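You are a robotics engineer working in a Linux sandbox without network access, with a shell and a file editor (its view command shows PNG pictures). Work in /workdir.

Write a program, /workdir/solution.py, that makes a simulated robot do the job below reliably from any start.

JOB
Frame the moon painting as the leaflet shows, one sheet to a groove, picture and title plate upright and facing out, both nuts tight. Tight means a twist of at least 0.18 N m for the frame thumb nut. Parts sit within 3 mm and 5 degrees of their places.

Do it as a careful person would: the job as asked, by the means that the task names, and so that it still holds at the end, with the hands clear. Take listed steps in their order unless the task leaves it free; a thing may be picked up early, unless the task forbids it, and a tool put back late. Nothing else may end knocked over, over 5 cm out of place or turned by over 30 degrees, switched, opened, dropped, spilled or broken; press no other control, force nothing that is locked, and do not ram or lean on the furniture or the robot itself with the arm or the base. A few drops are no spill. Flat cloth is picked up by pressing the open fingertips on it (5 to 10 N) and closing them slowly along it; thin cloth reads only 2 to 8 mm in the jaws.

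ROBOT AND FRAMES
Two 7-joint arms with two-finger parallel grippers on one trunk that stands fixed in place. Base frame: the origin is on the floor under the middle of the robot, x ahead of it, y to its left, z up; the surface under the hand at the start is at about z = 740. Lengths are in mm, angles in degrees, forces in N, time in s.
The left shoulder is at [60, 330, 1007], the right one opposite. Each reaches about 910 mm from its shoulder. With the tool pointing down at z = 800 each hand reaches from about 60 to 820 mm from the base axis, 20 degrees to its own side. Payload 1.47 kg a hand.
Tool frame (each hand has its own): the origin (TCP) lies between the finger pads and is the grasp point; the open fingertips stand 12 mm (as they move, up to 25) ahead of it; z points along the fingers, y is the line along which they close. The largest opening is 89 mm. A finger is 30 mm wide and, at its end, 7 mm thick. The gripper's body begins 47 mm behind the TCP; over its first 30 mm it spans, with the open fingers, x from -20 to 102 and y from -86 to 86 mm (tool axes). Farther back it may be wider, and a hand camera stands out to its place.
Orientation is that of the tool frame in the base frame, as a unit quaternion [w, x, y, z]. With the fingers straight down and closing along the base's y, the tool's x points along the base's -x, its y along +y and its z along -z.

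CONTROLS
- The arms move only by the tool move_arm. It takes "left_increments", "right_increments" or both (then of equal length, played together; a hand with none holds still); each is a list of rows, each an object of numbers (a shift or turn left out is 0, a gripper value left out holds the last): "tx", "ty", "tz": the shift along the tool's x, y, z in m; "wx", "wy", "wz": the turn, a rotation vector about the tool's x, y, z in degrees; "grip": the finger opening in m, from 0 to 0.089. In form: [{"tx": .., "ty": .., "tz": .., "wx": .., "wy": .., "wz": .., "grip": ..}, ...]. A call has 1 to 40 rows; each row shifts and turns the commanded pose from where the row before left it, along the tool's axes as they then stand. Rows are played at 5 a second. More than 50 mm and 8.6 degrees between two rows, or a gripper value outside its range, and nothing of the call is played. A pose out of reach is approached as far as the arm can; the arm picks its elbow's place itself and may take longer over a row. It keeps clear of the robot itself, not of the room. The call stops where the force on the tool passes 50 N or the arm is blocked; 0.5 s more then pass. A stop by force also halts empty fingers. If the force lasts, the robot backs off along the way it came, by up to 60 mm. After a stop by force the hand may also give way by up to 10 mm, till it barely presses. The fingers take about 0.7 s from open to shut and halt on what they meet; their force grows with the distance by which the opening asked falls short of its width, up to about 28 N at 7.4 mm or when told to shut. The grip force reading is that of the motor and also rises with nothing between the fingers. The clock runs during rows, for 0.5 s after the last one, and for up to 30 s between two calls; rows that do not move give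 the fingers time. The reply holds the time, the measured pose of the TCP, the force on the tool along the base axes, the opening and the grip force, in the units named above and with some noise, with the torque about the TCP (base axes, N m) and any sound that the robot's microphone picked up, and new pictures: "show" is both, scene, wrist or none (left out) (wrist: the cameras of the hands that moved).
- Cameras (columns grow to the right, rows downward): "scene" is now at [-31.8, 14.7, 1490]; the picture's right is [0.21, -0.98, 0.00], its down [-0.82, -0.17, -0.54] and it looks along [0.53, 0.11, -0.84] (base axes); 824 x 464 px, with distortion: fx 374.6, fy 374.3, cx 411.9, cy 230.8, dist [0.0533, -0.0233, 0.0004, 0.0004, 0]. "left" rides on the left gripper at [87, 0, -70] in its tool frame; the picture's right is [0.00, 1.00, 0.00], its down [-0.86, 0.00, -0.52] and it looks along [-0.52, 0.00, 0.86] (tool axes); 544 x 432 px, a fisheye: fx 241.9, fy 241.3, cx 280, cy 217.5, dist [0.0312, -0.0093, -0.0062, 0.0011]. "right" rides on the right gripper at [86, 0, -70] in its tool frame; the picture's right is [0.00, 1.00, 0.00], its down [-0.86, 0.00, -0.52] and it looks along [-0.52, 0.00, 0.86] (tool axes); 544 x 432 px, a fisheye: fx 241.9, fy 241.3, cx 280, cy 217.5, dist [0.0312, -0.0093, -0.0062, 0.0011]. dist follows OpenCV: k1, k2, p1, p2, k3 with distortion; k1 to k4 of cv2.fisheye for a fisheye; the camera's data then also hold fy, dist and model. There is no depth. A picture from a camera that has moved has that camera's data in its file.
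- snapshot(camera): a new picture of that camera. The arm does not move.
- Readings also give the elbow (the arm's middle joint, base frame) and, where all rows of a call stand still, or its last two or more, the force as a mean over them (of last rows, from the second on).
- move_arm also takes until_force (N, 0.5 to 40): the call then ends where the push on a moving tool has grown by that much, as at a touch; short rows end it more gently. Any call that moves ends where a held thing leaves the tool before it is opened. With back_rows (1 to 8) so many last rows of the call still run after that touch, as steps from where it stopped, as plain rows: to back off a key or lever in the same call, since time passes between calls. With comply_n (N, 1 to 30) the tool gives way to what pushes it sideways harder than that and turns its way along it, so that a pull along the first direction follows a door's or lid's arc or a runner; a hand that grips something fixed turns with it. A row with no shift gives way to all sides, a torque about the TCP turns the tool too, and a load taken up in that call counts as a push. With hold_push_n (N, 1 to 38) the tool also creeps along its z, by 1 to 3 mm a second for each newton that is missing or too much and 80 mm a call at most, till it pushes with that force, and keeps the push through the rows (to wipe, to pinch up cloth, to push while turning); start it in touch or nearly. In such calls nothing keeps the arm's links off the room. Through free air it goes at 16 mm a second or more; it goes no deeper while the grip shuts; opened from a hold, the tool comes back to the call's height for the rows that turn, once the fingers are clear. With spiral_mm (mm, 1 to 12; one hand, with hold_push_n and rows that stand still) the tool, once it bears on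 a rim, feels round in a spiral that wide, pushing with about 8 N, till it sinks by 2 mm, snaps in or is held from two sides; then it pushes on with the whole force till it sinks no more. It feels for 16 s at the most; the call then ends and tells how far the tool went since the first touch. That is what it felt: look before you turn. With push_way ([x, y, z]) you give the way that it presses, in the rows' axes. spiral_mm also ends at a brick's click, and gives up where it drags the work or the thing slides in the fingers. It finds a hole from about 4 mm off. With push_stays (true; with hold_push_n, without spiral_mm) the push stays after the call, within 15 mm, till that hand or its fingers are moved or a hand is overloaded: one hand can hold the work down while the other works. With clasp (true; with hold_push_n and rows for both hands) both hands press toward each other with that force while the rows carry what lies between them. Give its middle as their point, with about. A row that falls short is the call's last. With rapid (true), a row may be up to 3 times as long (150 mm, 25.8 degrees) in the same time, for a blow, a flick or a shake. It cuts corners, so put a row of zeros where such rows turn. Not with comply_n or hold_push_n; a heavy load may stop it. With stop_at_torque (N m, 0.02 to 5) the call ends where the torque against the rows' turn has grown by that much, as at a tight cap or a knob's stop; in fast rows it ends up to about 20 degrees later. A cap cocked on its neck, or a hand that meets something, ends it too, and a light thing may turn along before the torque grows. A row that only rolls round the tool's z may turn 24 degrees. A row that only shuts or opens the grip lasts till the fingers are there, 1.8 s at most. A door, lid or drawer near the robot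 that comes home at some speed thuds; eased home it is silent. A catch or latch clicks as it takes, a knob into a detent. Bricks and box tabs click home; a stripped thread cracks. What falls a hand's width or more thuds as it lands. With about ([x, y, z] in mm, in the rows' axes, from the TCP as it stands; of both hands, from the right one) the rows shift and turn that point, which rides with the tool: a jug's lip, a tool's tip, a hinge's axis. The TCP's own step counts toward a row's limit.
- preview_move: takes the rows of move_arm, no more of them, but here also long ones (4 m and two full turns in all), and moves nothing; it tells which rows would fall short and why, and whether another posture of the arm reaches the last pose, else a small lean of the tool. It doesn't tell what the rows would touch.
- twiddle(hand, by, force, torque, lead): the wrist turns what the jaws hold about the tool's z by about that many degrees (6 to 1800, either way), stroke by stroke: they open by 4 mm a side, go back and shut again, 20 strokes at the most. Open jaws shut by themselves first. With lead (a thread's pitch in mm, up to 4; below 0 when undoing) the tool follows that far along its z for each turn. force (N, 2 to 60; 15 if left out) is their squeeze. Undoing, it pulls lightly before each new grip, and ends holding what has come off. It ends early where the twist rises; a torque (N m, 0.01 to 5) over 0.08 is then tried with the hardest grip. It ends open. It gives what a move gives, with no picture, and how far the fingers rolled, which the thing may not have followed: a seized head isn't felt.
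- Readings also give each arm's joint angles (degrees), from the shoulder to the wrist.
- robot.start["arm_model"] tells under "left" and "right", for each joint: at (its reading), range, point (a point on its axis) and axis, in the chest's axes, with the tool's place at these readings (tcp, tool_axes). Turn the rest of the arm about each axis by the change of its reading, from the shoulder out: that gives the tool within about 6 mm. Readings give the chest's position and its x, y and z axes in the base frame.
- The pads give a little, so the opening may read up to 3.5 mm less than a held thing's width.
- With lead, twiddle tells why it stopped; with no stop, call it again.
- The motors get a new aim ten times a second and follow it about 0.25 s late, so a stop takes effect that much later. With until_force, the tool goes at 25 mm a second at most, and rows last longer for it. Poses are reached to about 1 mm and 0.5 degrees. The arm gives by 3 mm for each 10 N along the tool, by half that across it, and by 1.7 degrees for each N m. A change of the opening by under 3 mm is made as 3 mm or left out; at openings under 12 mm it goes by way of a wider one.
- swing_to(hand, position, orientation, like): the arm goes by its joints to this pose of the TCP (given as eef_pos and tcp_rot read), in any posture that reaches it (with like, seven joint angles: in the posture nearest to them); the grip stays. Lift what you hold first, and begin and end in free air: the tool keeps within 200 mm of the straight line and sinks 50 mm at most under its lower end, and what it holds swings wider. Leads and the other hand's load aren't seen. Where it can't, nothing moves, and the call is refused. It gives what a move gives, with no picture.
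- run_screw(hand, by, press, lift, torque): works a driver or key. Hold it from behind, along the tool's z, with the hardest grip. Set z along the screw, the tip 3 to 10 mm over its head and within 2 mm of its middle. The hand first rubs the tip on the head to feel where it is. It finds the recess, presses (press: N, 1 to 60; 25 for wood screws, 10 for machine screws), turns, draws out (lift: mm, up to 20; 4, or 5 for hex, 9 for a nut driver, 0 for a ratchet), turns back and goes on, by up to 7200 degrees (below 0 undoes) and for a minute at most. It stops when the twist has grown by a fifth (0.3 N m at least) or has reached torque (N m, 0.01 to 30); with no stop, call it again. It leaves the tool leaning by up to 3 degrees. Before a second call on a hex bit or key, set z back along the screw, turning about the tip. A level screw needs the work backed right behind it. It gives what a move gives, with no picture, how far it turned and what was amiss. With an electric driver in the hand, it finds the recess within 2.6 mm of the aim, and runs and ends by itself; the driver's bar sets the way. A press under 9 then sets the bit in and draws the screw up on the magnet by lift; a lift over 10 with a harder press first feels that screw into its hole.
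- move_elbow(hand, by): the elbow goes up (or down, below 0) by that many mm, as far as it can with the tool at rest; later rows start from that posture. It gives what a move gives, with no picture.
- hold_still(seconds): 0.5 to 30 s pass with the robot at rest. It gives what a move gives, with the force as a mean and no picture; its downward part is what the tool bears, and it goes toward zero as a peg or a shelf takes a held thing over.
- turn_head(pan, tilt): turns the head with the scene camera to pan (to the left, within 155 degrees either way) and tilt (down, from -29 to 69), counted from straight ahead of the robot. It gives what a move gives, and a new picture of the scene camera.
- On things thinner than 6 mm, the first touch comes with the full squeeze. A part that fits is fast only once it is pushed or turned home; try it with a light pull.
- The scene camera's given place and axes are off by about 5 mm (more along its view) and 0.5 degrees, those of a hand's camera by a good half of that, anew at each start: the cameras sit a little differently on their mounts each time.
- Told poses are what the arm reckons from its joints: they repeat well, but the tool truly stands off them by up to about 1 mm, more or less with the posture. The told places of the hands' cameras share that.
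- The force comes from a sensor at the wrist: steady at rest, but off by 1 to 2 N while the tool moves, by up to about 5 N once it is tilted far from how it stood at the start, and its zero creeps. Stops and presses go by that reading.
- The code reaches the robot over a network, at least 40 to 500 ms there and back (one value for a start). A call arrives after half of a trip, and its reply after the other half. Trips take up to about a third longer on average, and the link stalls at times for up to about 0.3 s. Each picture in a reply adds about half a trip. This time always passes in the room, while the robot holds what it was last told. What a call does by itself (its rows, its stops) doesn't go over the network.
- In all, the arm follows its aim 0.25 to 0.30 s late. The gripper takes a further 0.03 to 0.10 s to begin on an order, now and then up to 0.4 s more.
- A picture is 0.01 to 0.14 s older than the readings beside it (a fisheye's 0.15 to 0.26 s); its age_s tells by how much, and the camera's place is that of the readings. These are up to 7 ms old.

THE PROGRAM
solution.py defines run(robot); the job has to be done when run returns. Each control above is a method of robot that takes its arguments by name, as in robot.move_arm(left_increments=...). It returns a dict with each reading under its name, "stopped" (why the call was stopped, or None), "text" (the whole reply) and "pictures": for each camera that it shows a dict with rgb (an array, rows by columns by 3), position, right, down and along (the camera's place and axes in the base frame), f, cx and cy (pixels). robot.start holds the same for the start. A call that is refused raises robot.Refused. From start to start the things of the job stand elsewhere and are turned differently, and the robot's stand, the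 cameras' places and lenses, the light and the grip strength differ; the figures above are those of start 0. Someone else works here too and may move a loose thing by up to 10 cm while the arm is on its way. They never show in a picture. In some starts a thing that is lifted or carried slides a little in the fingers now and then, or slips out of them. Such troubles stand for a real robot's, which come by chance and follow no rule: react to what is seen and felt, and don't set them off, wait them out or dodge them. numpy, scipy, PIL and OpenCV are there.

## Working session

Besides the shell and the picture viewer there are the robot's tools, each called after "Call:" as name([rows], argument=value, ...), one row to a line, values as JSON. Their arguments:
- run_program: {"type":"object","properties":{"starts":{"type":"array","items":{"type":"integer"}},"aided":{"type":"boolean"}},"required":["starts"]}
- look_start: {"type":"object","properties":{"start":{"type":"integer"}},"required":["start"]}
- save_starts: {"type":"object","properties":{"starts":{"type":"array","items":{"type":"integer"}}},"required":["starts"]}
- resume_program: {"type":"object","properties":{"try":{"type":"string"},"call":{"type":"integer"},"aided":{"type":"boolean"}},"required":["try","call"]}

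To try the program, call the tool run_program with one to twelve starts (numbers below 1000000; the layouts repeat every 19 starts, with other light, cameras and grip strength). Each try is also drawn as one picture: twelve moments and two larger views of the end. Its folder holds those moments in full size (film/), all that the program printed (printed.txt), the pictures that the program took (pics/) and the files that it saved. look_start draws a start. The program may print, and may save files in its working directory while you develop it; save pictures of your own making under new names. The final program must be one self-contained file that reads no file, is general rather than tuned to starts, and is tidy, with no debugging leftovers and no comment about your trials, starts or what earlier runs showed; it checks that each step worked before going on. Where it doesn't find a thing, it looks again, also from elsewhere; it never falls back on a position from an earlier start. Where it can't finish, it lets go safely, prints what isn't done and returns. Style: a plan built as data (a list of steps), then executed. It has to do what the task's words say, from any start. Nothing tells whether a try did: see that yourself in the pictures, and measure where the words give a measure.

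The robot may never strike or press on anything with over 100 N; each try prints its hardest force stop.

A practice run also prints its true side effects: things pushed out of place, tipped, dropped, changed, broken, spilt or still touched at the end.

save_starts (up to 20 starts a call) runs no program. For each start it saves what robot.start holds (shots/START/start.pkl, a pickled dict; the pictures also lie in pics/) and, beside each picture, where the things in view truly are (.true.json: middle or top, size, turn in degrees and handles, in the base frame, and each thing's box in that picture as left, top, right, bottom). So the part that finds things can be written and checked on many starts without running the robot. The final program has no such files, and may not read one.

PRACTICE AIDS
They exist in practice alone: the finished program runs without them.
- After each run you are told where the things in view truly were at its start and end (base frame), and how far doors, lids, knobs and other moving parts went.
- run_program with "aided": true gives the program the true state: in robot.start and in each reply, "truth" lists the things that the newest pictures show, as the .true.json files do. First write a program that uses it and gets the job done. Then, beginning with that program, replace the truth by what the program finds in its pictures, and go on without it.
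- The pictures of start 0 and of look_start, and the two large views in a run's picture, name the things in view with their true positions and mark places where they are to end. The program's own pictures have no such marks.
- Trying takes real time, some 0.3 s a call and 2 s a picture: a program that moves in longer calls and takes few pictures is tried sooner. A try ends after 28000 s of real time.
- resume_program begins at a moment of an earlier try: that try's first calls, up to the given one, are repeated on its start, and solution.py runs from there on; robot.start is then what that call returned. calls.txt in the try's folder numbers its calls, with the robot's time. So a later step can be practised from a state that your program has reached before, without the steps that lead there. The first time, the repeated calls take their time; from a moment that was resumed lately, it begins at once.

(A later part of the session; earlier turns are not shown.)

View /workdir/runs/035_start49/film.png

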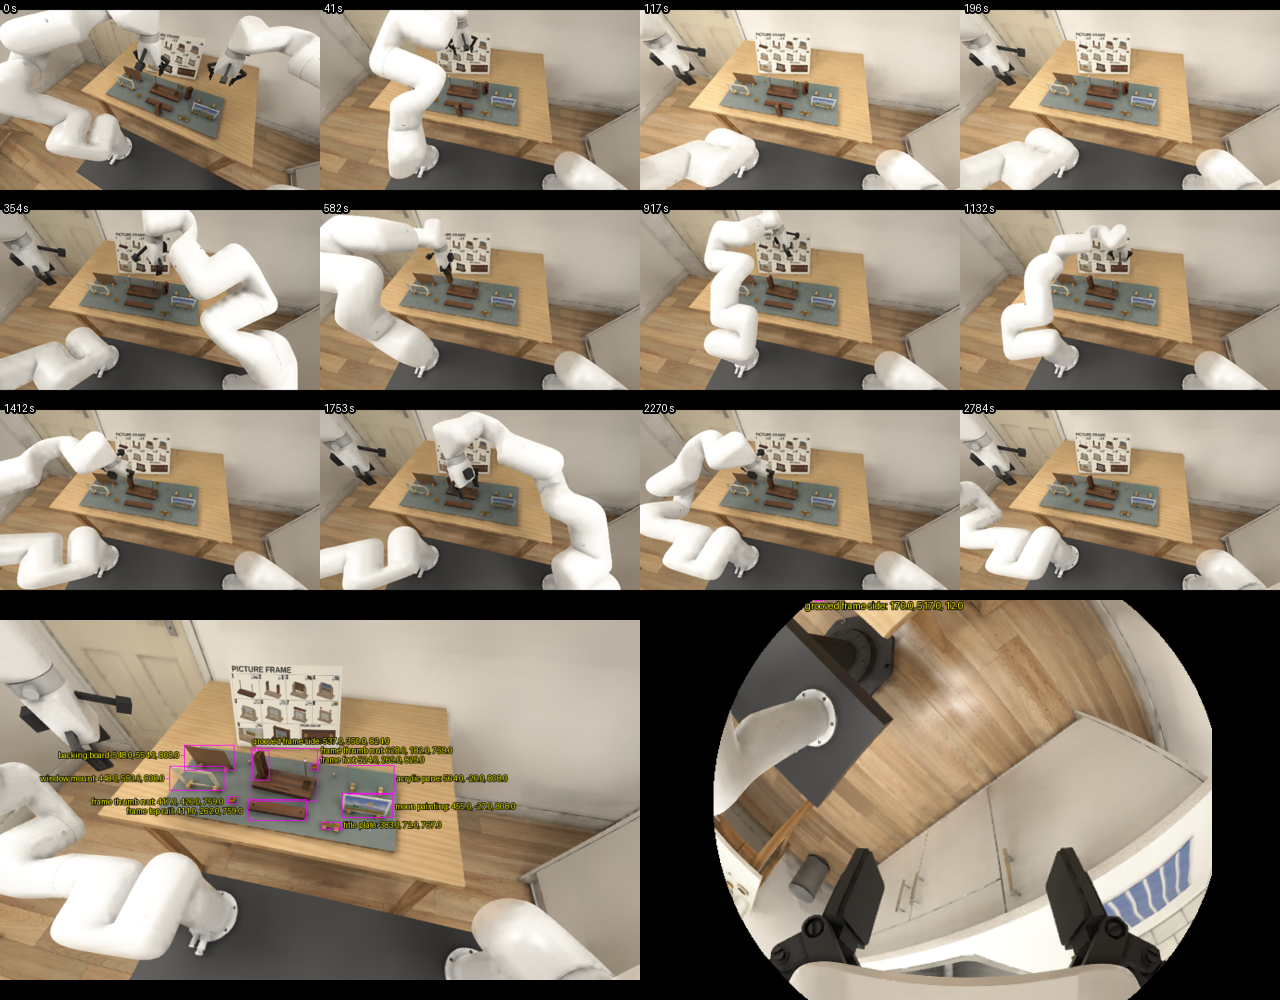

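```bash
cd /workdir && grep -E "DROP|SAY|FLAT|NO MOVE|TAKE|sight|NEAR|TOUCH|FOUND" runs/035_start48/log.txt | awk '{n=substr($1,2)+0; if(n>=100)print}' | sed -E 's/ +/ /g; s/\[ /[/g' | cut -c1-170 | head -80
```

```text
[118] FLAT painting True v [34, 32, 35, 33, 37, 36] at [-38.9 -273.2 54.8] normal 89 stand err [1. -0.3 -1.6] tilt 1/0
[118] FOUND [('rail', [-92.0, 36.0, 7.0], 0, True), ('nut', [25.0, 140.0, 7.0], 0, True), ('nut', [26.0, -155.0, 7.0], 0, True)] missing []
[132] FLAT painting True v [38, 39, 40, 41] at [-39.4 -273.6 56.3] normal 89 stand err [0.5 -0.6 -0.1] tilt 1/0
[132] NEAR painting True v [38, 39, 40, 41] at [-39.4 -273.6 56.3] tilt 1 err [0.5 -0.6 -0.1] /0
[133] TAKE painting left lean 0>0 slant 0 op 28 w 2 cost 0.0 at [-39.4 -273.6 56.3] tilt 1 to [41.1 -0. 73.9] t0 cpu 50
[149] TAKE mount left lean 0>0 slant 0 op 28 w 2 cost 0.0 at [-42.6 290.3 56.3] tilt 3 to [34.7 -0. 74. ] t0 cpu 50
[166] TAKE pane right lean 10>10 slant 0 op 28 w 2 cost 0.0 at [63.1 -290.9 56.1] tilt 4 to [28.2 -0.7 74. ] t0 cpu 51
[176] DROP pane 12 8 [42.8 -129.1 244.6]
[176] SAY pane: INJECTED; looking again.
[204] FLAT pane True v [60, 61, 58, 57, 63, 59] at [36.4 -35.3 10.8] normal 12 err [-77. 131.5 -7.6] tilt 102/90
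[204] FOUND [('rail', [-92.0, 36.0, 7.0], 0, True), ('nut', [25.0, 140.0, 7.0], 0, True), ('nut', [26.0, -155.0, 7.0], 0, True)] missing []
[219] FLAT pane False v [64, 65, 66, 67] at [36.4 -35.3 10.8] normal 12 err [-77. 131.5 -7.6] tilt 102/90
[219] NEAR pane False v [64, 65, 66, 67] at [36.4 -35.3 10.8] tilt 102 []
[219] SAY pane: the pane is not where it was; looking again.
[245] FLAT pane False v [76, 77, 74, 73, 79, 75] at [42.8 -129.1 244.6] normal 90 err [-72.1 37.6 226.2] tilt 0/90
[245] FOUND [('rail', [-92.0, 36.0, 7.0], 0, True), ('nut', [25.0, 140.0, 7.0], 0, True), ('nut', [26.0, -155.0, 7.0], 0, True)] missing []
[271] FLAT pane True v [76, 88, 77, 74, 73, 79, 86, 89, 85, 75, 78, 90] at [37.3 -35.7 19.6] normal 1 err [-76.1 131. 1.1] tilt 90/90
[271] FOUND [('rail', [-92.0, 36.0, 7.0], 0, True), ('nut', [25.0, 140.0, 7.0], 0, True), ('nut', [26.0, -155.0, 7.0], 0, True)] missing []
[286] FLAT pane False v [92, 93, 94, 95] at [37.3 -35.7 19.6] normal 1 err [-76.1 131. 1.1] tilt 90/90
[286] NEAR pane False v [92, 93, 94, 95] at [37.3 -35.7 19.6] tilt 90 []
[286] SAY pane: the pane is not where it was; looking again.
[313] FLAT pane False v [104, 105, 102, 101, 107, 103] at [42.8 -129.1 244.6] normal 90 err [-72.1 37.6 226.2] tilt 0/90
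[313] FOUND [('rail', [-92.0, 36.0, 7.0], 0, True), ('nut', [25.0, 140.0, 7.0], 0, True), ('nut', [26.0, -155.0, 7.0], 0, True)] missing []
[340] FLAT pane True v [104, 116, 105, 102, 101, 107, 114, 117, 113, 103, 106, 118] at [35.8 -27.9 6. ] normal 15 err [-77.5 138.9 -12.4] tilt 104/90
[340] FOUND [('rail', [-92.0, 36.0, 7.0], 0, True), ('nut', [25.0, 140.0, 7.0], 0, True), ('nut', [26.0, -155.0, 7.0], 0, True)] missing []
[353] FLAT pane True v [120, 121, 122, 123] at [35.5 -27.8 6.4] normal 15 err [-77.7 139. -12. ] tilt 104/90
[353] NEAR pane True v [120, 121, 122, 123] at [35.5 -27.8 6.4] tilt 76 []
[353] NO MOVE pane 16
[353] NO MOVE pane 16
[353] NO MOVE pane 0
[353] SAY pane: the pane cannot be taken where it is; looking again.
[379] FLAT pane False v [132, 133, 130, 129, 135, 131] at [42.8 -129.1 244.6] normal 90 err [-72.1 37.6 226.2] tilt 0/90
[379] FOUND [('rail', [-92.0, 36.0, 7.0], 0, True), ('nut', [25.0, 140.0, 7.0], 0, True), ('nut', [26.0, -155.0, 7.0], 0, True)] missing []
[405] FLAT pane False v [132, 144, 133, 130, 129, 142, 135, 145, 141, 131, 134, 146] at [42.8 -129.1 244.6] normal 90 err [-72.1 37.6 226.2] tilt 0/90
[405] FOUND [('rail', [-92.0, 36.0, 7.0], 0, True), ('nut', [25.0, 140.0, 7.0], 0, True), ('nut', [26.0, -155.0, 7.0], 0, True)] missing []
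[431] FLAT pane False v [132, 144, 133, 130, 129, 142, 135, 145, 141, 156, 131, 134, 146, 158, 154, 127, 153, 147] at [42.8 -129.1 244.6] normal 90 err [-72.1 37.6 226.2]
[431] FOUND [('rail', [-92.0, 36.0, 7.0], 0, True), ('nut', [25.0, 140.0, 7.0], 0, True), ('nut', [26.0, -155.0, 7.0], 0, True)] missing []
[431] SAY pane: no pane is to be seen; looking again.
[457] FLAT pane False v [168, 169, 166, 165, 171, 167] at [42.8 -129.1 244.6] normal 90 err [-72.1 37.6 226.2] tilt 0/90
[457] FOUND [('rail', [-92.0, 36.0, 7.0], 0, True), ('nut', [25.0, 140.0, 7.0], 0, True), ('nut', [26.0, -155.0, 7.0], 0, True)] missing []
[483] FLAT pane True v [168, 180, 169, 166, 165, 171, 178, 181, 177, 167, 170, 182] at [35. -35.8 4.7] normal 19 err [-78.4 131. -13.8] tilt 109/90
[483] FOUND [('rail', [-92.0, 36.0, 7.0], 0, True), ('nut', [25.0, 140.0, 7.0], 0, True), ('nut', [26.0, -155.0, 7.0], 0, True)] missing []
[496] FLAT pane True v [184, 185, 186, 187] at [34.7 -36. 4.4] normal 19 err [-78.7 130.8 -14. ] tilt 109/90
[496] NEAR pane True v [184, 185, 186, 187] at [34.7 -36. 4.4] tilt 71 []
[496] NO MOVE pane 16
[496] NO MOVE pane 16
[496] NO MOVE pane 0
[496] SAY pane: the pane cannot be taken where it is; looking again.
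[522] FLAT pane True v [196, 197, 194, 193, 199, 195] at [36.1 -29.6 10.1] normal 14 err [-77.2 137.2 -8.4] tilt 104/90
[522] FOUND [('rail', [-92.0, 36.0, 7.0], 0, True), ('nut', [25.0, 140.0, 7.0], 0, True), ('nut', [26.0, -155.0, 7.0], 0, True)] missing []
[535] FLAT pane True v [200, 201, 202, 203] at [35.8 -2.5 8.3] normal 15 err [-77. 164.2 -10.2] tilt 105/90
[535] NEAR pane True v [200, 201, 202, 203] at [35.8 -2.5 8.3] tilt 75 []
[535] NO MOVE pane 16
[535] NO MOVE pane 16
[535] NO MOVE pane 0
[535] SAY pane: the pane cannot be taken where it is; looking again.
[561] FLAT pane False v [212, 213, 210, 209, 215, 211] at [42.8 -129.1 244.6] normal 90 err [-72.1 37.6 226.2] tilt 0/90
[561] FOUND [('rail', [-92.0, 36.0, 7.0], 0, True), ('nut', [25.0, 140.0, 7.0], 0, True), ('nut', [26.0, -155.0, 7.0], 0, True)] missing []
[587] FLAT pane False v [212, 224, 213, 210, 209, 215, 222, 225, 221, 211, 214, 226] at [42.8 -129.1 244.6] normal 90 err [-72.1 37.6 226.2] tilt 0/90
[587] FOUND [('rail', [-92.0, 36.0, 7.0], 0, True), ('nut', [25.0, 140.0, 7.0], 0, True), ('nut', [26.0, -155.0, 7.0], 0, True)] missing []
[613] FLAT pane False v [212, 224, 213, 210, 209, 215, 222, 225, 221, 236, 211, 214, 226, 238, 234, 207, 233, 227] at [42.8 -129.1 244.6] normal 90 err [-72.1 37.6 226.2]
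[613] FOUND [('rail', [-92.0, 36.0, 7.0], 0, True), ('nut', [25.0, 140.0, 7.0], 0, True), ('nut', [26.0, -155.0, 7.0], 0, True)] missing []
[613] SAY pane: no pane is to be seen; looking again.
[640] FLAT pane True v [248, 249, 246, 245, 251, 247] at [36.5 -32.7 5.6] normal 12 err [-76.8 134.1 -12.8] tilt 102/90
[640] FOUND [('rail', [-92.0, 36.0, 7.0], 0, True), ('nut', [25.0, 140.0, 7.0], 0, True), ('nut', [26.0, -155.0, 7.0], 0, True)] missing []
[653] FLAT pane False v [252, 253, 254, 255] at [36.5 -32.7 5.6] normal 12 err [-76.8 134.1 -12.8] tilt 102/90
[653] NEAR pane False v [252, 253, 254, 255] at [36.5 -32.7 5.6] tilt 102 []
[653] SAY pane: the pane is not where it was; looking again.
[679] FLAT pane True v [264, 265, 262, 261, 267, 263] at [36.4 -35.6 10.4] normal 13 err [-77. 131.2 -8.1] tilt 103/90
[679] FOUND [('rail', [-92.0, 36.0, 7.0], 0, True), ('nut', [25.0, 140.0, 7.0], 0, True), ('nut', [26.0, -155.0, 7.0], 0, True)] missing []
[694] FLAT pane True v [268, 269, 270, 271] at [35.8 -17.5 8.2] normal 14 err [-77.2 149.3 -10.2] tilt 104/90
[694] NEAR pane True v [268, 269, 270, 271] at [35.8 -17.5 8.2] tilt 76 []
[694] NO MOVE pane 16
[694] NO MOVE pane 16
[694] NO MOVE pane 0
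[694] SAY pane: the pane cannot be taken where it is; looking again.
[720] FLAT pane False v [280, 281, 278, 277, 283, 279] at [42.8 -129.1 244.6] normal 90 err [-72.1 37.6 226.2] tilt 0/90
[720] FOUND [('rail', [-92.0, 36.0, 7.0], 0, True), ('nut', [25.0, 140.0, 7.0], 0, True), ('nut', [26.0, -155.0, 7.0], 0, True)] missing []
[746] FLAT pane False v [280, 292, 281, 278, 277, 283, 290, 293, 289, 279, 282, 294] at [42.8 -129.1 244.6] normal 90 err [-72.1 37.6 226.2] tilt 0/90
[746] FOUND [('rail', [-92.0, 36.0, 7.0], 0, True), ('nut', [25.0, 140.0, 7.0], 0, True), ('nut', [26.0, -155.0, 7.0], 0, True)] missing []
```

View /workdir/runs/035_start48/film.png

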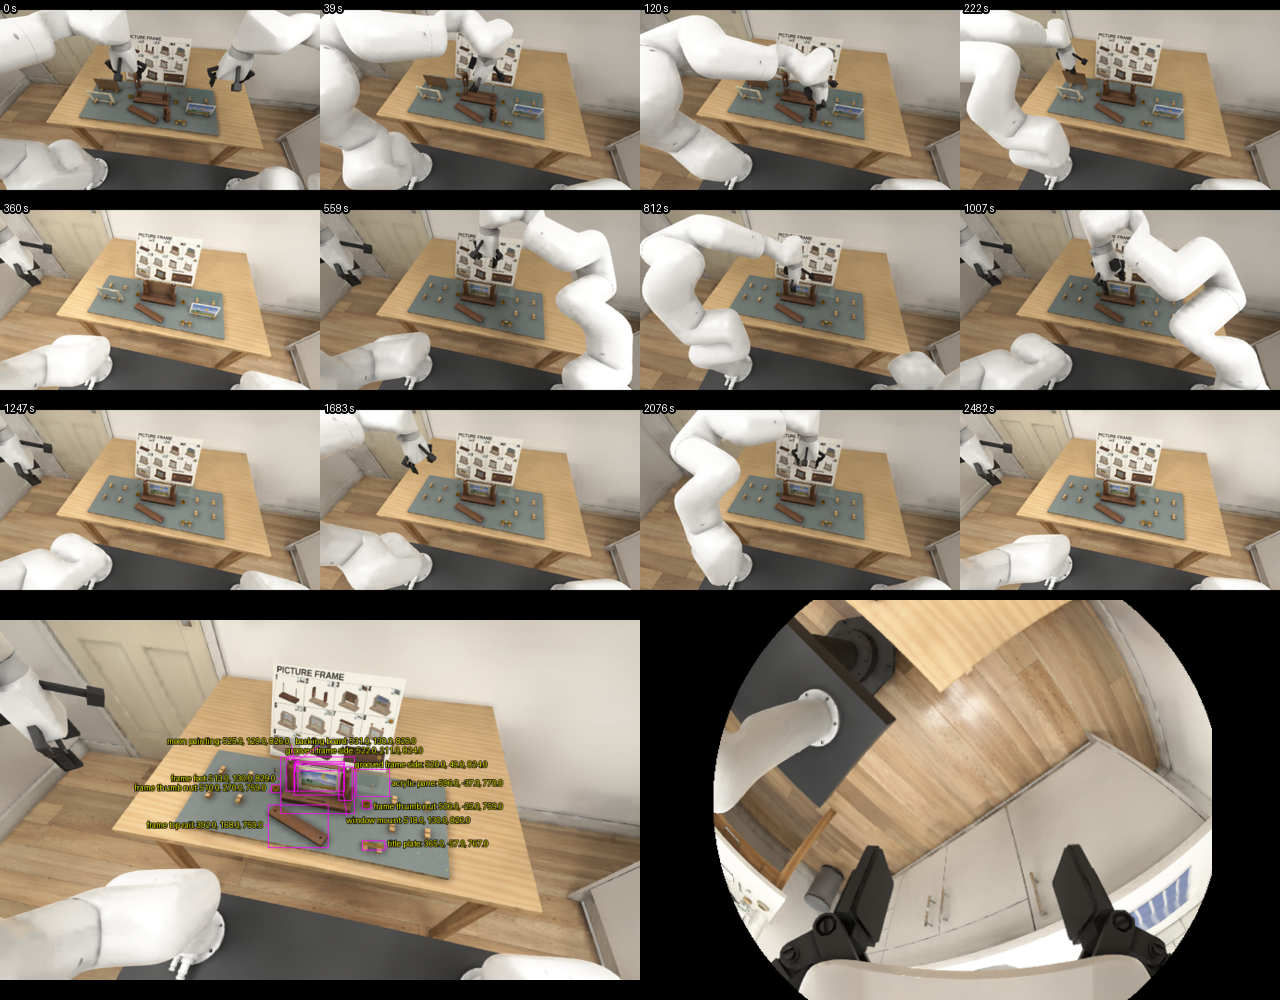

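```bash
cd /workdir && cat src/47_flats.py && sed -n 1,153p src/30_vision.py && cat dev/dv.py
```

```text
# ---------------------------------------------------------------- the sheets and the plate in pictures

class OutlineSearch(Search):
    """Where the views show straight edges of any colour, other than those of the board and the known boxes."""

    WAYS = 12                       # the directions of an edge that are told apart

    def __init__(self, views, board, known):
        self.views, self.known, self.maps = views, [], []
        self.chance = np.random.default_rng(0)
        corners = place(board, grid((-160, 160), (-400, 400), (0,)).reshape(4, 3)[[0, 1, 3, 2, 0]])
        for view in views:
            clear = view.without(known)
            rims = view.project(np.linspace(corners[:-1], corners[1:], 60, axis=1))
            cv2.polylines(clear, rims.round().astype(np.int32), False, 0, 4)
            self.maps.append((self.edge_distances(view, clear), clear))

    def edge_distances(self, view, clear):
        """For each direction, how far each pixel is from an edge that runs that way."""
        lab = cv2.GaussianBlur(view.lab * np.float32((1, 2, 1.5)), (0, 0), 0.8)
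        down, right = np.gradient(lab, axis=(0, 1))
        v, u = np.mgrid[-8:9, -8:9]
        ways = [(np.cos(a), np.sin(a)) for a in np.arange(self.WAYS) * np.pi / self.WAYS]
        steps = []
        for c, s in ways:
            kernel = np.exp(-((u * c + v * s) / 5) ** 2 - ((v * c - u * s) / 0.6) ** 2)
            steps.append(np.linalg.norm(cv2.filter2D(np.float32(down * c - right * s), -1, kernel / kernel.sum()), axis=2))
        strongest = cv2.dilate(np.max(steps, 0), np.ones((5, 5)))
        edges = [(step > 0.5) & (step > 0.85 * strongest) & (clear > 0) for step in steps]
        return np.array([cv2.distanceTransform(np.uint8(~edge), cv2.DIST_L2, 3) for edge in edges])

    def contrast(self, shape, poses, depth):
        """For each pose of a flat shape, the share of its rim that lies within depth pixels of an edge."""
        points, along, _, _ = np.split(shape.outline.where(lambda x, y, z: x < 0).rows, 4, axis=1)
        probes = np.float32(np.stack([points, points + along])[:, None] @ poses[:, :3, :3].transpose(0, 2, 1) + poses[:, None, :3, 3])
        total, count = np.zeros((2, len(poses)))
        for view, (distances, clear) in zip(self.views, self.maps):
            here, ahead = view.project(probes)
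            way = np.round(heading(ahead - here) * self.WAYS / 180).astype(int) % self.WAYS
            u, v = np.moveaxis(np.clip(here.round().astype(int), 0, np.array(clear.shape[::-1]) - 1), 2, 0)
            face_on = np.abs((unit(view.eye - poses[:, :3, 3]) * poses[:, :3, 0]).sum(1))
            weight = clear[v, u] * ramp(face_on, 0, 0.3)[:, None]
            total += (weight * ramp(distances[way, v, u], 1.5 * depth, 0)).sum(1)
            count += weight.sum(1)
        return total / (count + 0.5 * len(points))

    def landings(self, shape, dropped, floor, scatter, count=20000):
        """Poses in which a flat thing may have come to rest after a fall from a pose."""
        chance = self.chance
        yaws = heading(dropped[:3, 1]) - 90 + chance.normal(0, scatter / 2.5, count)
        tilts = np.where(chance.random(count) < 0.65, chance.normal(90, 12, count), chance.uniform(0, 180, count))
        angles = np.c_[yaws, tilts, chance.normal(0, scatter / 10, count)]
        poses = np.tile(np.eye(4), (count, 1, 1))
        poses[:, :3, :3] = Rotation.from_euler('ZYZ', angles, degrees=True).as_matrix()
        poses[::10, :3, :3] = Rotation.random(count // 10, chance).as_matrix()
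        poses[1::20, :3, :3] = dropped[:3, :3]
        poses[:, 2, 3] = floor - lowest(shape, poses) + chance.uniform(-8, 16, count).clip(0)
        poses[:, :2, 3] = dropped[:2, 3] + chance.normal(0, scatter, (count, 2))
        return poses

    def guesses(self, shape, likely, floor, scatters):
        """Rough poses of a flat thing that is near a likely pose, or has fallen from the first by the scatters."""
        spread = np.r_[5, 5, 5, vec(3, 6, 5) * (70 / shape.half[1]) ** 0.5]
        seeds = [T[None] for T in likely] * 2 + [self.landings(shape, likely[0], floor, scatter) for scatter in scatters]
        return likely + [self.climb(shape, poses, spread, 8)[1] for poses in seeds]


def face_tints(view, T, across, up, board):
    """The tints at a grid of points on the face of a flat thing."""
    pixels = view.project(place(T, grid([-1], across, up)[0]))
    return [sample(tint, pixels) for tint in tints(view, board)]


def sky(view, T, board):
    """How much bluer a sheet's face is above than below, as that of the upright painting is."""
    yellowness = face_tints(view, T, np.arange(-50, 51, 5), np.arange(-35, 36, 5), board)[1]
    return np.median(yellowness[:, :5]) - np.median(yellowness[:, -5:])


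def lettering(view, T, board):
    """How much darker the plate's face is just above its middle, where its title is."""
    shade = face_tints(view, T, np.arange(-14, 15), np.arange(-2, 8), board)[2].mean(0)
    return (shade[0] + shade[-1]) / 2 - shade[3:7].mean()


def face_up(T, sign, enough, views, blockers, board):
    """Of the four poses with the same outline as T, the one in which the views show the sign on the face.

    Where none shows enough of it, the face is taken to be the side that is not seen, and not upright.
    """
    def rating(P):
        facing = [view for view in views if unit(P[:3, 3] - view.eye) @ P[:3, 0] > 0.3
                  and view.shows(P[None, :3, 3], blockers)[0]]
        return max((sign(view, P, board) for view in facing), default=enough - P[2, 2] / 1000)

    return max((T @ turn(axis, by) for axis, by in ((X, 0), (Z, 180), (X, 180), (Y, 180))), key=rating)


def sheet_names(view, poses, board):
    """Which sheet stands at each of the four poses, by a view of their faces."""
    likeness = []
    for T in poses:
        redness, yellowness, _ = face_tints(view, T, np.arange(-50, 51, 5), np.arange(-30, 31, 5), board)
        border = face_tints(view, T, np.r_[-74:-57, 58:75], np.arange(-30, 31, 5), board)
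        likeness.append({'backing board': np.median(redness), 'painting': -2 * np.percentile(yellowness, 20),
                         'mount': 0.5 * paper(*border).mean(), 'pane': -np.median(redness)})
    return max(itertools.permutations(likeness[0]),
               key=lambda names: sum(entry[name] for entry, name in zip(likeness, names)))


# ---------------------------------------------------------------- pictures and the edge fit

class View:
    """A picture with its camera. For a hand's camera, tool is the hand's pose and mount the camera's on it."""

    def __init__(self, picture, mount=None, opening=None):
        self.picture = picture
        axes = np.array([picture['right'], picture['down'], picture['along']], float).T
        self.told = pose(Rotation.from_matrix(axes).as_matrix(), picture['position'])
        self.mount, self.opening = mount, opening
        self.tool = None if mount is None else self.told @ inverse(mount.told)
        self.rgb = np.ascontiguousarray(picture['rgb'], np.uint8)
        self.lab = cv2.cvtColor(self.rgb.astype(np.float32) / 255, cv2.COLOR_RGB2Lab)
        self.valid = self.clear_pixels()
        self.blockers = [] if mount is None else [box.at(self.tool) for box in finger_boxes(opening)]

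    @property
    def camera(self):
        return self.told if self.mount is None else self.told @ self.mount.error

    @property
    def eye(self):
        return self.camera[:3, 3]

    def clear_pixels(self):
        """The pixels that show the room: inside the lens's circle and not on the gripper's body."""
        height, width = self.rgb.shape[:2]
        v, u = np.mgrid[:height, :width]
        clear = (u > 2) & (v > 2) & (u < width - 3) & (v < height - 3)
        if self.mount is not None:
            clear &= np.hypot(u - self.picture['cx'], v - self.picture['cy']) < 1.08 * self.picture['f']
            clear &= v < self.picture['cy'] + 0.58 * self.picture['f']
        return clear.astype(np.uint8)

    def pixels(self, q):
        """Where points given in the camera's frame lie in the picture."""
        p, k = self.picture, self.picture['dist']
        if p['model'] == 'fisheye':
            r = np.hypot(q[..., 0], q[..., 1]) + 1e-9
            theta = np.minimum(np.arctan2(r, q[..., 2]), 1.45)
            t = theta * theta
            scale = theta * (1 + t * (k[0] + t * (k[1] + t * (k[2] + t * k[3])))) / r
            x, y = q[..., 0] * scale, q[..., 1] * scale
        else:
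            depth = np.maximum(q[..., 2], 1.0)
            a, b = np.clip(q[..., 0] / depth, -1.6, 1.6), np.clip(q[..., 1] / depth, -1.2, 1.2)
            t = a * a + b * b
            scale = 1 + t * (k[0] + t * (k[1] + t * k[4]))
            x = a * scale + 2 * k[2] * a * b + k[3] * (t + 2 * a * a)
            y = b * scale + k[2] * (t + 2 * b * b) + 2 * k[3] * a * b
        return np.stack([p['f'] * x + p['cx'], p['fy'] * y + p['cy']], -1)

    def project(self, points):
        return self.pixels(place(inverse(self.camera), points))

    def without(self, boxes):
        """A mask of the pixels that show neither the fingers nor any of the boxes."""
        clear = self.valid.copy()
        for box in (*self.blockers, *boxes):
            outline = self.project(box.grown(1).skin(max(8.0, box.half.max() / 4)))
            cv2.fillConvexPoly(clear, cv2.convexHull(outline.round().astype(np.int32)), 0)
        return clear

    def shows(self, points, blockers=()):
        """Which of the points lie in plain view."""
        seen = sample(self.valid, self.project(points), cv2.INTER_NEAREST) > 0
        for box in (*self.blockers, *blockers):
            seen &= ~box.hides(self.eye, points)
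        return seen


class Mount:
    """Where a hand's camera is told to sit on the tool, and by how much it is found to be off."""

    def __init__(self, tool, picture):
        self.told = inverse(tool) @ View(picture).told
        self.error = np.eye(4)


def sample(image, pixels, method=cv2.INTER_LINEAR):
    """The image's values at any array of pixel positions, zero outside it."""
    shape, width = pixels.shape[:-1], 1024
    flat = pixels.reshape(-1, 2).astype(np.float32)
    padded = np.vstack([flat, np.zeros((width - len(flat) % width, 2), np.float32)])
    values = cv2.remap(image, padded.reshape(-1, width, 2), None, method)
    return values.reshape(-1, *image.shape[2:])[:len(flat)].reshape(shape + image.shape[2:])


class Term:
    """Edges to be matched in one view. where(x) is the thing's pose in the camera's frame for the unknowns x."""

    def __init__(self, view, edges, where, blockers=(), weight=1.0, colour=(1.0, 2.0, 1.5), least=1.0):
        self.view, self.edges, self.where, self.blockers = view, edges, where, blockers
        self.weight, self.colour, self.least = weight, np.float32(colour), least
        self.points = self.normals = self.found = self.strength = None

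    def match(self, x, reach):
        """Look for the picture's edge across each model edge, up to reach pixels away."""
        view, T = self.view, self.where(x)
        points, along = self.edges.seen_from(inverse(T)[:3, 3])
        keep = view.shows(place(view.camera @ T, points), self.blockers)
        self.points, along = points[keep], along[keep]
        centres = view.pixels(place(T, self.points))
        along = unit(view.pixels(place(T, self.points + 0.2 * along)) - centres)
        self.normals = along[:, ::-1] * (1, -1)
        steps = np.arange(-reach - 1.0, reach + 1.01, 0.5)
        spots = centres[:, None] + steps[:, None] * self.normals[:, None]
        profile = sum(sample(view.lab, spots + d * along[:, None]) for d in (-1.5, -0.5, 0.5, 1.5)) / 4
        slope = np.linalg.norm((profile[:, 3:] - profile[:, :-3]) * self.colour, axis=2) / 1.5
        slope = np.concatenate([slope[:, :1], (slope[:, 1:] + slope[:, :-1]) / 2, slope[:, -1:]], 1)
        steps = steps[1:-1]
        peak = (slope[:, 1:-1] >= slope[:, :-2]) & (slope[:, 1:-1] > slope[:, 2:])
        merit = peak * np.minimum(slope[:, 1:-1], 8 + 0.2 * slope[:, 1:-1]) / (1 + (steps[1:-1] / reach) ** 2)
        best, rows = merit.argmax(1) + 1, np.arange(len(centres))
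        before, at, after = (slope[rows, best + d] for d in (-1, 0, 1))
        offset = steps[best] + 0.25 * np.clip((before - after) / np.minimum(before - 2 * at + after, -1e-6), -1, 1)
        self.found = centres + offset[:, None] * self.normals
        self.strength = np.clip((at - self.least) / (3 * self.least), 0, 1) * (merit.max(1, initial=0) > 0)

    def misses(self, x):
        return ((self.view.pixels(place(self.where(x), self.points)) - self.found) * self.normals).sum(1)


class Fit:
    """The unknowns x that lay the terms' edges on those of the pictures. spread is their likely size."""

    def __init__(self, terms, spread, reaches=(8, 5, 3, 2, 2)):
        spread = np.asarray(spread, float)
        self.terms, self.x = terms, np.zeros(len(spread))
        for reach in reaches:
            for term in terms:
                term.match(self.x, reach)
            slopes = np.vstack([self.slopes(term) for term in terms])
            trust = np.concatenate([term.strength * term.weight for term in terms])
            misses, start = np.concatenate([term.misses(self.x) for term in terms]), self.x
            for scale in (0.6 * reach, 0.35 * reach, 0.25 * reach, 0.25 * reach):
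                weights = trust / (1 + ((misses + slopes @ (self.x - start)) / scale) ** 2) ** 2 / (1 + scale) ** 2
                normal = slopes.T @ (slopes * weights[:, None]) + np.diag(spread ** -2.0)
                self.x = start - np.linalg.solve(normal, slopes.T @ (weights * misses) + start / spread ** 2)
        self.doubt = np.sqrt(np.diag(np.linalg.inv(normal)))
        self.hits = [term.strength * (np.abs(term.misses(self.x)) < 0.9) for term in terms]
        self.count = sum(len(hits) for hits in self.hits)
        self.support = float(sum(hits.sum() for hits in self.hits) / max(self.count, 1))

    def slopes(self, term):
        base, T = term.misses(self.x), term.where(self.x)
        slopes = np.zeros((len(base), len(self.x)))
        for i, step in enumerate(np.eye(len(self.x)) * 0.01):
            if not np.array_equal(term.where(self.x + step), T):
                slopes[:, i] = (term.misses(self.x + step) - base) / 0.01
        return slopes


import sys,glob,json,pickle,os
src=''.join(open(f).read() for f in sorted(glob.glob(os.environ.get('SRC','/workdir/src')+'/*.py')))
exec(compile(src,'src','exec'))
np.set_printoptions(precision=2,suppress=True,linewidth=170)
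def loadpic(png):
    d=json.load(open(png.replace('.png','.json')));d['rgb']=cv2.imread(png)[:,:,::-1].copy();return d
def qpose(r,h):
    q=r[h+'_tcp_rot'];return pose(Rotation.from_quat([q[1],q[2],q[3],q[0]]).as_matrix(),r[h+'_eef_pos'])
def tile(ims,cols):
    H=max(i.shape[0] for i in ims);W=max(i.shape[1] for i in ims)
    rows=(len(ims)+cols-1)//cols
    M=np.zeros((rows*H,cols*W,3),np.uint8)
    for k,i in enumerate(ims):
        if i.ndim==2: i=np.dstack([i]*3)
        M[k//cols*H:k//cols*H+i.shape[0],k%cols*W:k%cols*W+i.shape[1]]=i
    return M
def draw(view,terms=(),x=None,sc=2,crop=None,pts=None):
    im=cv2.resize(view.rgb[:,:,::-1],None,fx=sc,fy=sc,interpolation=cv2.INTER_CUBIC)
    for t in terms:
        if t.view is not view: continue
        px=view.pixels(place(t.where(x),t.points));m=t.misses(x)
        for p,mm,s in zip(px,m,t.strength):
            c=(0,255,0) if abs(mm)<0.9 and s>0.3 else (0,0,255)
            cv2.circle(im,tuple(int(round(a)) for a in (p+0.5)*sc-0.5),1 if sc>1.5 else 0,c,-1)
    if pts is not None:
        for p in view.project(pts): cv2.circle(im,tuple(int(round(a)) for a in (p+0.5)*sc-0.5),1 if sc>1.5 else 0,(255,0,255),-1)
    if crop: im=im[int(crop[1]*sc):int(crop[3]*sc),int(crop[0]*sc):int(crop[2]*sc)]
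    return im
def ortho(view,T,ur,vr,sc=10,gr=5,gamma=0.7):
    U,V=np.meshgrid(np.arange(ur[0],ur[1],1/sc),np.arange(vr[0],vr[1],1/sc))
    m=view.project(place(T,np.stack([U,V,0*U],-1))).astype(np.float32)
    im=cv2.remap(view.rgb,m[...,0],m[...,1],cv2.INTER_CUBIC)[:,:,::-1].copy()
    im=(255*(im/255.)**gamma).astype(np.uint8)
    if gr:
        for a in np.arange(np.ceil(ur[0]/gr)*gr,ur[1],gr):
            for b in np.arange(np.ceil(vr[0]/gr)*gr,vr[1],gr):
                cv2.circle(im,(int(round((a-ur[0])*sc)),int(round((b-vr[0])*sc))),1,(0,255,0),-1)
            cv2.putText(im,'%d'%a,(int((a-ur[0])*sc)-6,10),0,0.35,(0,255,255),1)
        for b in np.arange(np.ceil(vr[0]/gr)*gr,vr[1],gr): cv2.putText(im,'%d'%b,(0,int((b-vr[0])*sc)+4),0,0.35,(0,255,255),1)
    return im
def load_survey(d):
    S=pickle.load(open(d+'/survey.pkl','rb'))
    Ms={}
    for h,T in S['mounts'].items():
        m=Mount.__new__(Mount);m.told=T;m.error=np.eye(4);Ms[h]=m
    V=[View(p,Ms.get(h),o) for h,p,o in S['views']]
    return V,Ms,S['truth']
def tpose(t,dy=90): return level(*t['centre'],t['yaw']+dy)
def named(tr,n): return [t for t in tr if t['name']==n]
def P4(a): return level(a[0],a[1],a[2],a[3])
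def edge_offsets(terms,x,minn=20,tol=1.8):
    import collections
    acc=collections.defaultdict(list)
    for t in terms:
        m=t.misses(x);T=t.where(x);base=t.view.pixels(place(T,t.points))
        D=np.stack([((t.view.pixels(place(T,t.points+0.1*e))-base)*t.normals).sum(1)/0.1 for e in np.eye(3)],1)
        for p,mm,dd,s in zip(t.points,m,D,t.strength):
            ax=np.abs(dd).argmin() if np.abs(dd).min()<0.02 else None
            i=np.abs(t.edges.rows[:,:3]-p).sum(1).argmin(); ax=np.abs(t.edges.rows[i,3:6]).argmax()
            if s>.5 and abs(mm)<tol: acc[(getattr(t,'tag',''),'xyz'[ax],tuple(float(round(v,2)) for v in np.delete(p,ax)))].append(np.r_[np.delete(dd,ax),-mm])
    for k in sorted(acc):
        a=np.array(acc[k])
        if len(a)<minn: continue
        w=np.ones(len(a))
        for it in range(5):
            N=a[:,:2].T@(a[:,:2]*w[:,None])+0.3*np.eye(2);s=np.linalg.solve(N,a[:,:2].T@(w*a[:,2]));r=a[:,:2]@s-a[:,2];w=1/(1+(r/0.5)**2)
        print(k,len(a),'->',np.array(k[2])+s,'+-',0.4*np.sqrt(np.diag(np.linalg.inv(N))),'rms %.2f'%np.median(np.abs(r)))
def layout(s):
    th={}
    for c in ['scene','left','right']:
        for t in json.load(open(f'/workdir/shots/{s%19}/pics/000_{c}.true.json'))['things']: th[(t['name'],tuple(t['centre']))]=t
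    return list(th.values())
_ls=load_survey
def load_survey(d):
    V,Ms,_=_ls(d);return V,Ms,layout(int(d.split('start')[1]))
SURVEYS={int(d.split('start')[1]):d for d in sorted(glob.glob('/workdir/runs/02[12]_start*'))}
def calibrated(s,redo=False):
    d=SURVEYS[s];V,Ms,tr=load_survey(d);W=[v for v in V if v.mount]
    if redo or not os.path.exists(d+'/cal.pkl'):
        B0=find_board(W);B,F,sup=calibrate(W,B0)
        pickle.dump((B,F,sup,{k:m.error for k,m in Ms.items()},B0),open(d+'/cal.pkl','wb'))
    B,F,sup,E,B0=pickle.load(open(d+'/cal.pkl','rb'))
    for k in E: Ms[k].error=E[k]
    return dict(V=W,Ms=Ms,tr=tr,B=B,F=F,sup=sup,B0=B0,scene=V[0])
def xyz(T): return np.r_[T[:3,3],heading(T[:3,0])]
def why(w,part,T,opening,heights):
    poses=[backed_off(T,h) for h in heights];boxes=gripper_boxes(opening);obs=w.scene.obstacles(part)+w.scene.grounds()
    g=np.array([[clearance(poses,[b],[o]).min() for o in obs] for b in boxes]);i,j=np.unravel_index(g.argmin(),g.shape)
    return 'gap %.1f box %d vs %s at %s'%(g.min(),i,(2*obs[j].half).round(),(inverse(w.scene.board)@obs[j].middle)[:3,3].round())
class LazyViews:
    def __init__(s,R): s.R=R;s.Ms={};s.c={}
    def __len__(s): return len(s.R['pics'])
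    def __getitem__(s,n):
        if isinstance(n,slice): return [s[i] for i in range(*n.indices(len(s)))]
        if n not in s.c:
            if len(s.c)>40: s.c.pop(next(iter(s.c)))
            p=s.R['pics'][n]
            if p['hand'] not in s.Ms:
                m=Mount.__new__(Mount);m.told=p['told'];m.error=s.R['errors'][p['hand']];s.Ms[p['hand']]=m
            pic=dict(p['picture']);pic['rgb']=cv2.imdecode(pic['rgb'],1)
            v=View(pic,s.Ms[p['hand']],p['opening']);v.n=n;v.truth=p['truth'];v.why=p['why'];v.t=p['t'];v.hand=p['hand'];s.c[n]=v
        return s.c[n]
def load_rec(d):
    d=glob.glob('/workdir/runs/'+d+'*')[0] if not os.path.isdir(d) else d
    R=pickle.load(open(d+'/rec.pkl','rb'));R['V']=LazyViews(R);return R
```

```bash
cd /workdir && cat dev/t_flats.py && cat src/40_search.py src/45_parts.py
```

```text
from fake import *
GT={};[GT.update(pickle.load(open(f,'rb'))) for f in glob.glob('/workdir/dev/gt_*.pkl')]
SH=dict(side=SIDE,rail=RAIL,nut=NUT,plate=PLATE)
for s in map(int,sys.argv[1:]):
    R=load_rec('/workdir/runs/031_start%d'%s);B=R['board'];aft=[r for r in R['rec'] if r['who']=='after'][0];V=R['V'][aft['views'][0]:]
    for r in R['rec']:
        if r['who']!='drop': continue
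        sc=Scene(B);sc.move_foot(R['foot']);sc.leaflet=R['leaflet'];t0=time.time()
        for n,T in aft['parts']:
            if n=='side' or r['name']=='plate' and n!='plate': continue
            p=Part(n,SH.get(n,SHEET),T);p.stand=sc.stand_of(p.shape,T);sc.parts.append(p)
        hide=[Part(n,SH.get(n,SHEET),T) for (q,n),T in GT.items() if q==s and n!=r['name']]+[Part(n,SIDE,T) for n,T in aft['parts'] if n=='side']
        sc.parts+=hide
        p=Part(r['name'],SH.get(r['name'],SHEET),r['T']);sc.lost=[p];miss=sc.find_lost(V);G=GT[s,r['name']]
        sc.orient_flat(p,nearest_views(V,p.pose,6));p.sure=True
        sc.parts=[q for q in sc.parts if q not in hide]
        print(s,p.name[:5],'MISSING' if miss else 'err %.1f'%distance(p.pose,G),'stand' if p.stand else '','face up %.1f'%-p.pose[2,0],'%.0fs'%(time.time()-t0),flush=True)
        if miss: continue
        w=fake_worker(sc);t0=time.time();ms,ok=chain(w,next(q for q in PLAN if q.title.endswith(p.name)))
        print('     ',ok,' | '.join(ms[:len(ms)-ok]),'%.0fs'%(time.time()-t0))
# ---------------------------------------------------------------- searching for loose things by colour

def tints(view, board):
    """Each pixel's redness, yellowness and lightness, relative to the board's colour in this picture."""
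    points = place(board, grid(np.arange(-150, 151, 10), np.arange(-390, 391, 10), [0]).reshape(-1, 3))
    logs = np.log(cv2.GaussianBlur(view.rgb.astype(np.float32), (0, 0), 0.6) + 6)
    seen = sample(logs, view.project(points[view.shows(points)]))
    if len(seen) < 20:
        seen = logs[view.valid > 0]
    warmth = seen[:, 0] - seen[:, 1]
    red, green, blue = np.moveaxis(logs - np.median(seen[warmth <= np.percentile(warmth, 60)], 0), 2, 0)
    return red - green, green - blue, green


def walnut(redness, yellowness, lightness):
    brown = ramp(redness, 0.06, 0.13) * ramp(redness - yellowness, -0.05, 0.01) * ramp(lightness, 0.25, 0.08)
    return np.maximum(brown, ramp(lightness, -0.8, -1.2) * ramp(redness, 0.0, 0.08))


def brass(redness, yellowness, lightness):
    return np.maximum(ramp(yellowness - 1.5 * redness, 0.04, 0.2), 0.6 * ramp(lightness - redness, 0.4, 0.55))


def paper(redness, yellowness, lightness):
    return ramp(lightness, 0.05, 0.25) * ramp(redness + yellowness, 0.33, 0.24)


class Search:
    """Where a colour shows in the views. The known boxes are left out, and nothing can lie in a solid one."""

    def __init__(self, views, colour, board, known=(), solid=()):
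        self.views, self.board, self.known, self.maps = views, board, [*known, *solid], []
        self.chance = np.random.default_rng(0)
        for view in views:
            clear = view.without(known)
            self.maps.append(np.dstack([colour(*tints(view, board)) * clear, clear]).astype(np.float32))

    def share(self, points):
        """For each point, the share of the views that show the colour there."""
        total = sum(sample(image, view.project(points)) for view, image in zip(self.views, self.maps))
        return total[..., 0] / (total[..., 1] + 0.3)

    def contrast(self, shape, poses, depth):
        """For each pose of a shape, how much more of the colour lies just inside its outline than outside."""
        points, _, first, second = np.split(shape.outline.rows, 4, axis=1)
        out = depth * unit(first + second)
        inner = place(shape.T, shape.local(points - out).clip(shape.low + 1, shape.high - 1))
        turns, centres = poses[:, :3, :3], poses[:, :3, 3]
        probes = np.float32(np.stack([inner, points + out])[:, None] @ turns.transpose(0, 2, 1) + centres[:, None])
        total, count = np.zeros((2, len(poses)))
        for view, image in zip(self.views, self.maps):
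            eyes = ((view.eye - centres)[:, None] @ turns)[:, 0]
            a, b = (eyes @ normal.T > (normal * points).sum(1) for normal in (first, second))
            i, j = np.nonzero(a != b)
            inside, outside = sample(image, view.project(probes[:, i, j]))
            weight = inside[:, 1] * (200 / np.linalg.norm(eyes, axis=1))[i]
            total += np.bincount(i, weight * (inside[:, 0] - outside[:, 0] - 0.3 * (1 - outside[:, 1])), len(poses))
            count += np.bincount(i, weight, len(poses))
        return total / (count + 0.25 * len(points))

    def climb(self, shape, poses, spread, depth):
        """The pose of most contrast that random steps from these lead to, with that contrast."""
        def merits(depth):
            overlap = -clearance(poses, [shape], self.known, 0) if self.known else 0
            return self.contrast(shape, poses, depth) - ramp(overlap, 4, 20)

        for scale in (1.0, 0.8, 0.6, 0.45, 0.3, 0.2, 0.15):
            poses = poses[np.repeat(np.argsort(-merits(max(depth * scale, 2.5)))[:int(3 + 22 * scale)], 16)]
            steps = self.chance.normal(0, scale, (len(poses), 6)) * spread * (np.arange(len(poses)) % 16 > 0)[:, None]
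            poses = poses @ [nudge(step) for step in steps]
        scores = merits(2.5)
        return float(scores.max()), poses[scores.argmax()]

    def resting_poses(self, shape, places):
        """Poses in which a shape may rest at the places: most on a face or an edge, on the board or the table."""
        count, chance = len(places), self.chance
        angles = np.c_[chance.uniform(0, 360, count), chance.uniform(-30, 90, count).clip(0), 90 * chance.integers(0, 2, count)]
        angles[::4, 1] = 90
        poses = np.tile(np.eye(4), (count, 1, 1))
        poses[:, :3, :3] = Rotation.from_euler('ZYZ', angles, degrees=True).as_matrix()
        poses[:, 2, 3] = self.board[2, 3] - lowest(shape, poses) + BOARD.low[2] * chance.integers(0, 2, count)
        poses[:, :2, 3] = places[:, :2]
        poses[::5, :3, :3], poses[::5, :3, 3] = Rotation.random(len(poses[::5]), chance).as_matrix(), places[::5]
        return poses

    def rough_poses(self, shape, region):
        """Poses of a shape, each with its contrast, from the places in the region that are fullest of the colour."""
        half, size = shape.half, np.clip(shape.half.min(), 5, 10)
        cell, levers = 0.7 * min(size, 6.0), np.sqrt(half @ half - half ** 2)
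        points = place(region.T, grid(*[np.arange(a, b, cell) for a, b in zip(region.low, region.high)]))
        weights = ndimage.uniform_filter(self.share(points) ** 4, 3).astype(float).clip(0)
        points, weights = points[weights > 0.003], weights[weights > 0.003]
        for box in self.known:
            weights *= box.gap(points) > 5
        while weights.max(initial=0) > 0.03:
            away = np.linalg.norm(points - points[weights.argmax()], axis=1)
            near = weights * (away < half.max() + 10)
            poses = self.resting_poses(shape, self.chance.choice(points, 3000, p=near / near.sum()))
            contrast, T = self.climb(shape, poses, np.r_[2 + half / 7, 290 / levers], 0.6 * size)
            yield contrast, T
            weights[(shape.at(T).gap(points) < 12) | (away < 20)] = 0
            weights[near > 0] *= 0.5


def find_leaflet(views, board):
    """The pose of the leaflet, which stands beyond the board. None if it is not seen."""
    search = Search(views, paper, board)
    places = grid(np.arange(170, 430, 20), np.arange(-300, 301, 30), [BOARD.low[2]], np.arange(-40, 41, 10)).reshape(-1, 4)
    score, T = search.climb(LEAFLET, board @ [level(*where) for where in places], vec(8, 12, 0, 0, 0, 4), 20)
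    return T if score > 0.15 else None


# ---------------------------------------------------------------- locating the parts

def locate(edges, T, views, blockers, spread, reaches=(8, 5, 3, 2, 2), pivot=None):
    """The pose near T that lays the edges on those of the views, and the fit.

    spread tells how far it may be off: shifts and turns in the pivot's frame, else in the room's axes.
    """
    pivot = pose(None, T[:3, 3]) if pivot is None else pivot
    rest, slips = inverse(pivot) @ T, len(views) > 1

    def in_view(number):
        seen = inverse(views[number].camera) @ pivot
        return lambda x: seen @ nudge(x[:6] + (np.r_[x[6 + 3 * number:9 + 3 * number], 0, 0, 0] if slips else 0)) @ rest

    terms = [Term(view, edges, in_view(number), blockers) for number, view in enumerate(views)]
    fit = Fit(terms, [*spread] + [0.5] * 3 * len(views) * slips, reaches)
    return pivot @ nudge(fit.x[:6]) @ rest, fit


def at_height(T, z, eye):
    """The pose slid along the line of sight to a height. One view tells a small thing's distance poorly."""
    return pose(T[:3, :3], eye + (T[:3, 3] - eye) * (z - eye[2]) / (T[2, 3] - eye[2]))


def nearest_views(views, T, count):
    views = [view for view in views if view.shows(T[None, :3, 3])[0]]
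    return sorted(views, key=lambda view: distance(view.camera, T))[:count]


def squared(T, up):
    """The turn next to that of T in which its axis number up is plumb."""
    way = T[:3, up] * np.sign(T[2, up])
    return turn(unit(np.cross(way, Z)), np.degrees(np.arccos(min(way[2], 1.0)))) @ pose(T[:3, :3])


def laid_flat(shape, T, board):
    """The pose next to T in which the shape lies on a face, on the board or on the table beside it."""
    up = 2 if shape is NUT or shape is RAIL else int(np.abs(T[2, :3]).argmax())
    on_board = (np.abs(BOARD.at(board).local(T[:3, 3]))[:2] < BOARD.high[:2]).all()
    height = board[2, 3] + shape.half[up] + (0 if on_board else BOARD.low[2])
    return shift(T[0, 3], T[1, 3], height) @ squared(T, up)


def straightened(shape, T):
    """The pose of a leaning thing once it is set straight on its lower edge."""
    up = int(np.abs(T[2, :3]).argmax())
    return shift(*T[:3, 3] + shape.half[up] * (Z - np.sign(T[2, up]) * T[:3, up])) @ squared(T, up)


def pin_down(shape, rough, views, blockers, board):
    """The exact pose of a loose part and its support. It lies flat unless the views speak against that."""
    if shape is NUT:
        flats = [pose(None, rough[:3, 3]) @ turn(Y, leaning) for leaning in (0, 180)]
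        starts = [pose(turn(Z, yaw)[:3, :3], place(rough, 2.5 * Z)) @ turn(Y, leaning) @ shift(z=-2.5)
                  for yaw in range(0, 360, 45) for leaning in range(25, 180, 26)]
    else:
        flats, steps = [rough], np.random.default_rng(0).normal(0, (3, 3, 4, 6, 6, 12), (30, 6))
        starts = [rough @ turn(Z, 90 * (n % 3 == 1)) @ nudge(step * (n > 1)) for n, step in enumerate(steps)]
    fits = [locate(shape.edges, laid_flat(shape, T, board), views, blockers, (4, 4, 0.5, 0.2, 0.2, 8)) for T in flats]
    best, fit = max(fits, key=lambda entry: entry[1].support)
    support, to_beat = fit.support, fit.support + 0.08
    for start in starts:
        if to_beat > 0.88:
            break
        T, fit = locate(shape.edges, start, views, blockers, (4, 4, 4, 8, 8, 8), (6, 4, 3, 2, 2))
        if fit.support > to_beat:
            best, support, to_beat = T, fit.support, fit.support
    return best, support


def ribbing(views, T, face, blockers):
    """How strongly a face of a side (+1 or -1 along its x) is striped by grooves. None if it is not seen."""
    across = np.arange(-13, 13, 0.5)
    points = place(T, grid([12.5 * face], across, np.arange(-48, 49, 4))[0])
    wave = np.exp(2j * np.pi * across / (GROOVES[0] - GROOVES[1])) * np.hanning(len(across))
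    strengths = []
    for view in views:
        pixels = view.project(points)
        seen = view.shows(points, blockers).all(0) & (face * unit(view.eye - points[0]) @ T[:3, 0] > 0.2)
        along = unit(np.gradient(pixels[0], axis=0))[:, ::-1] * (1, -1)
        seen &= np.abs(((pixels[-1] - pixels[0]) * along).sum(1)) > 14
        if seen.sum() > 5:
            shade = np.log(sample(view.rgb.mean(2, dtype=np.float32), pixels[:, seen]) + 8).mean(1)
            strengths.append(abs((shade - shade.mean()) @ wave) / np.abs(wave).sum())
    return float(np.mean(sorted(strengths)[-2:])) if strengths else None
```

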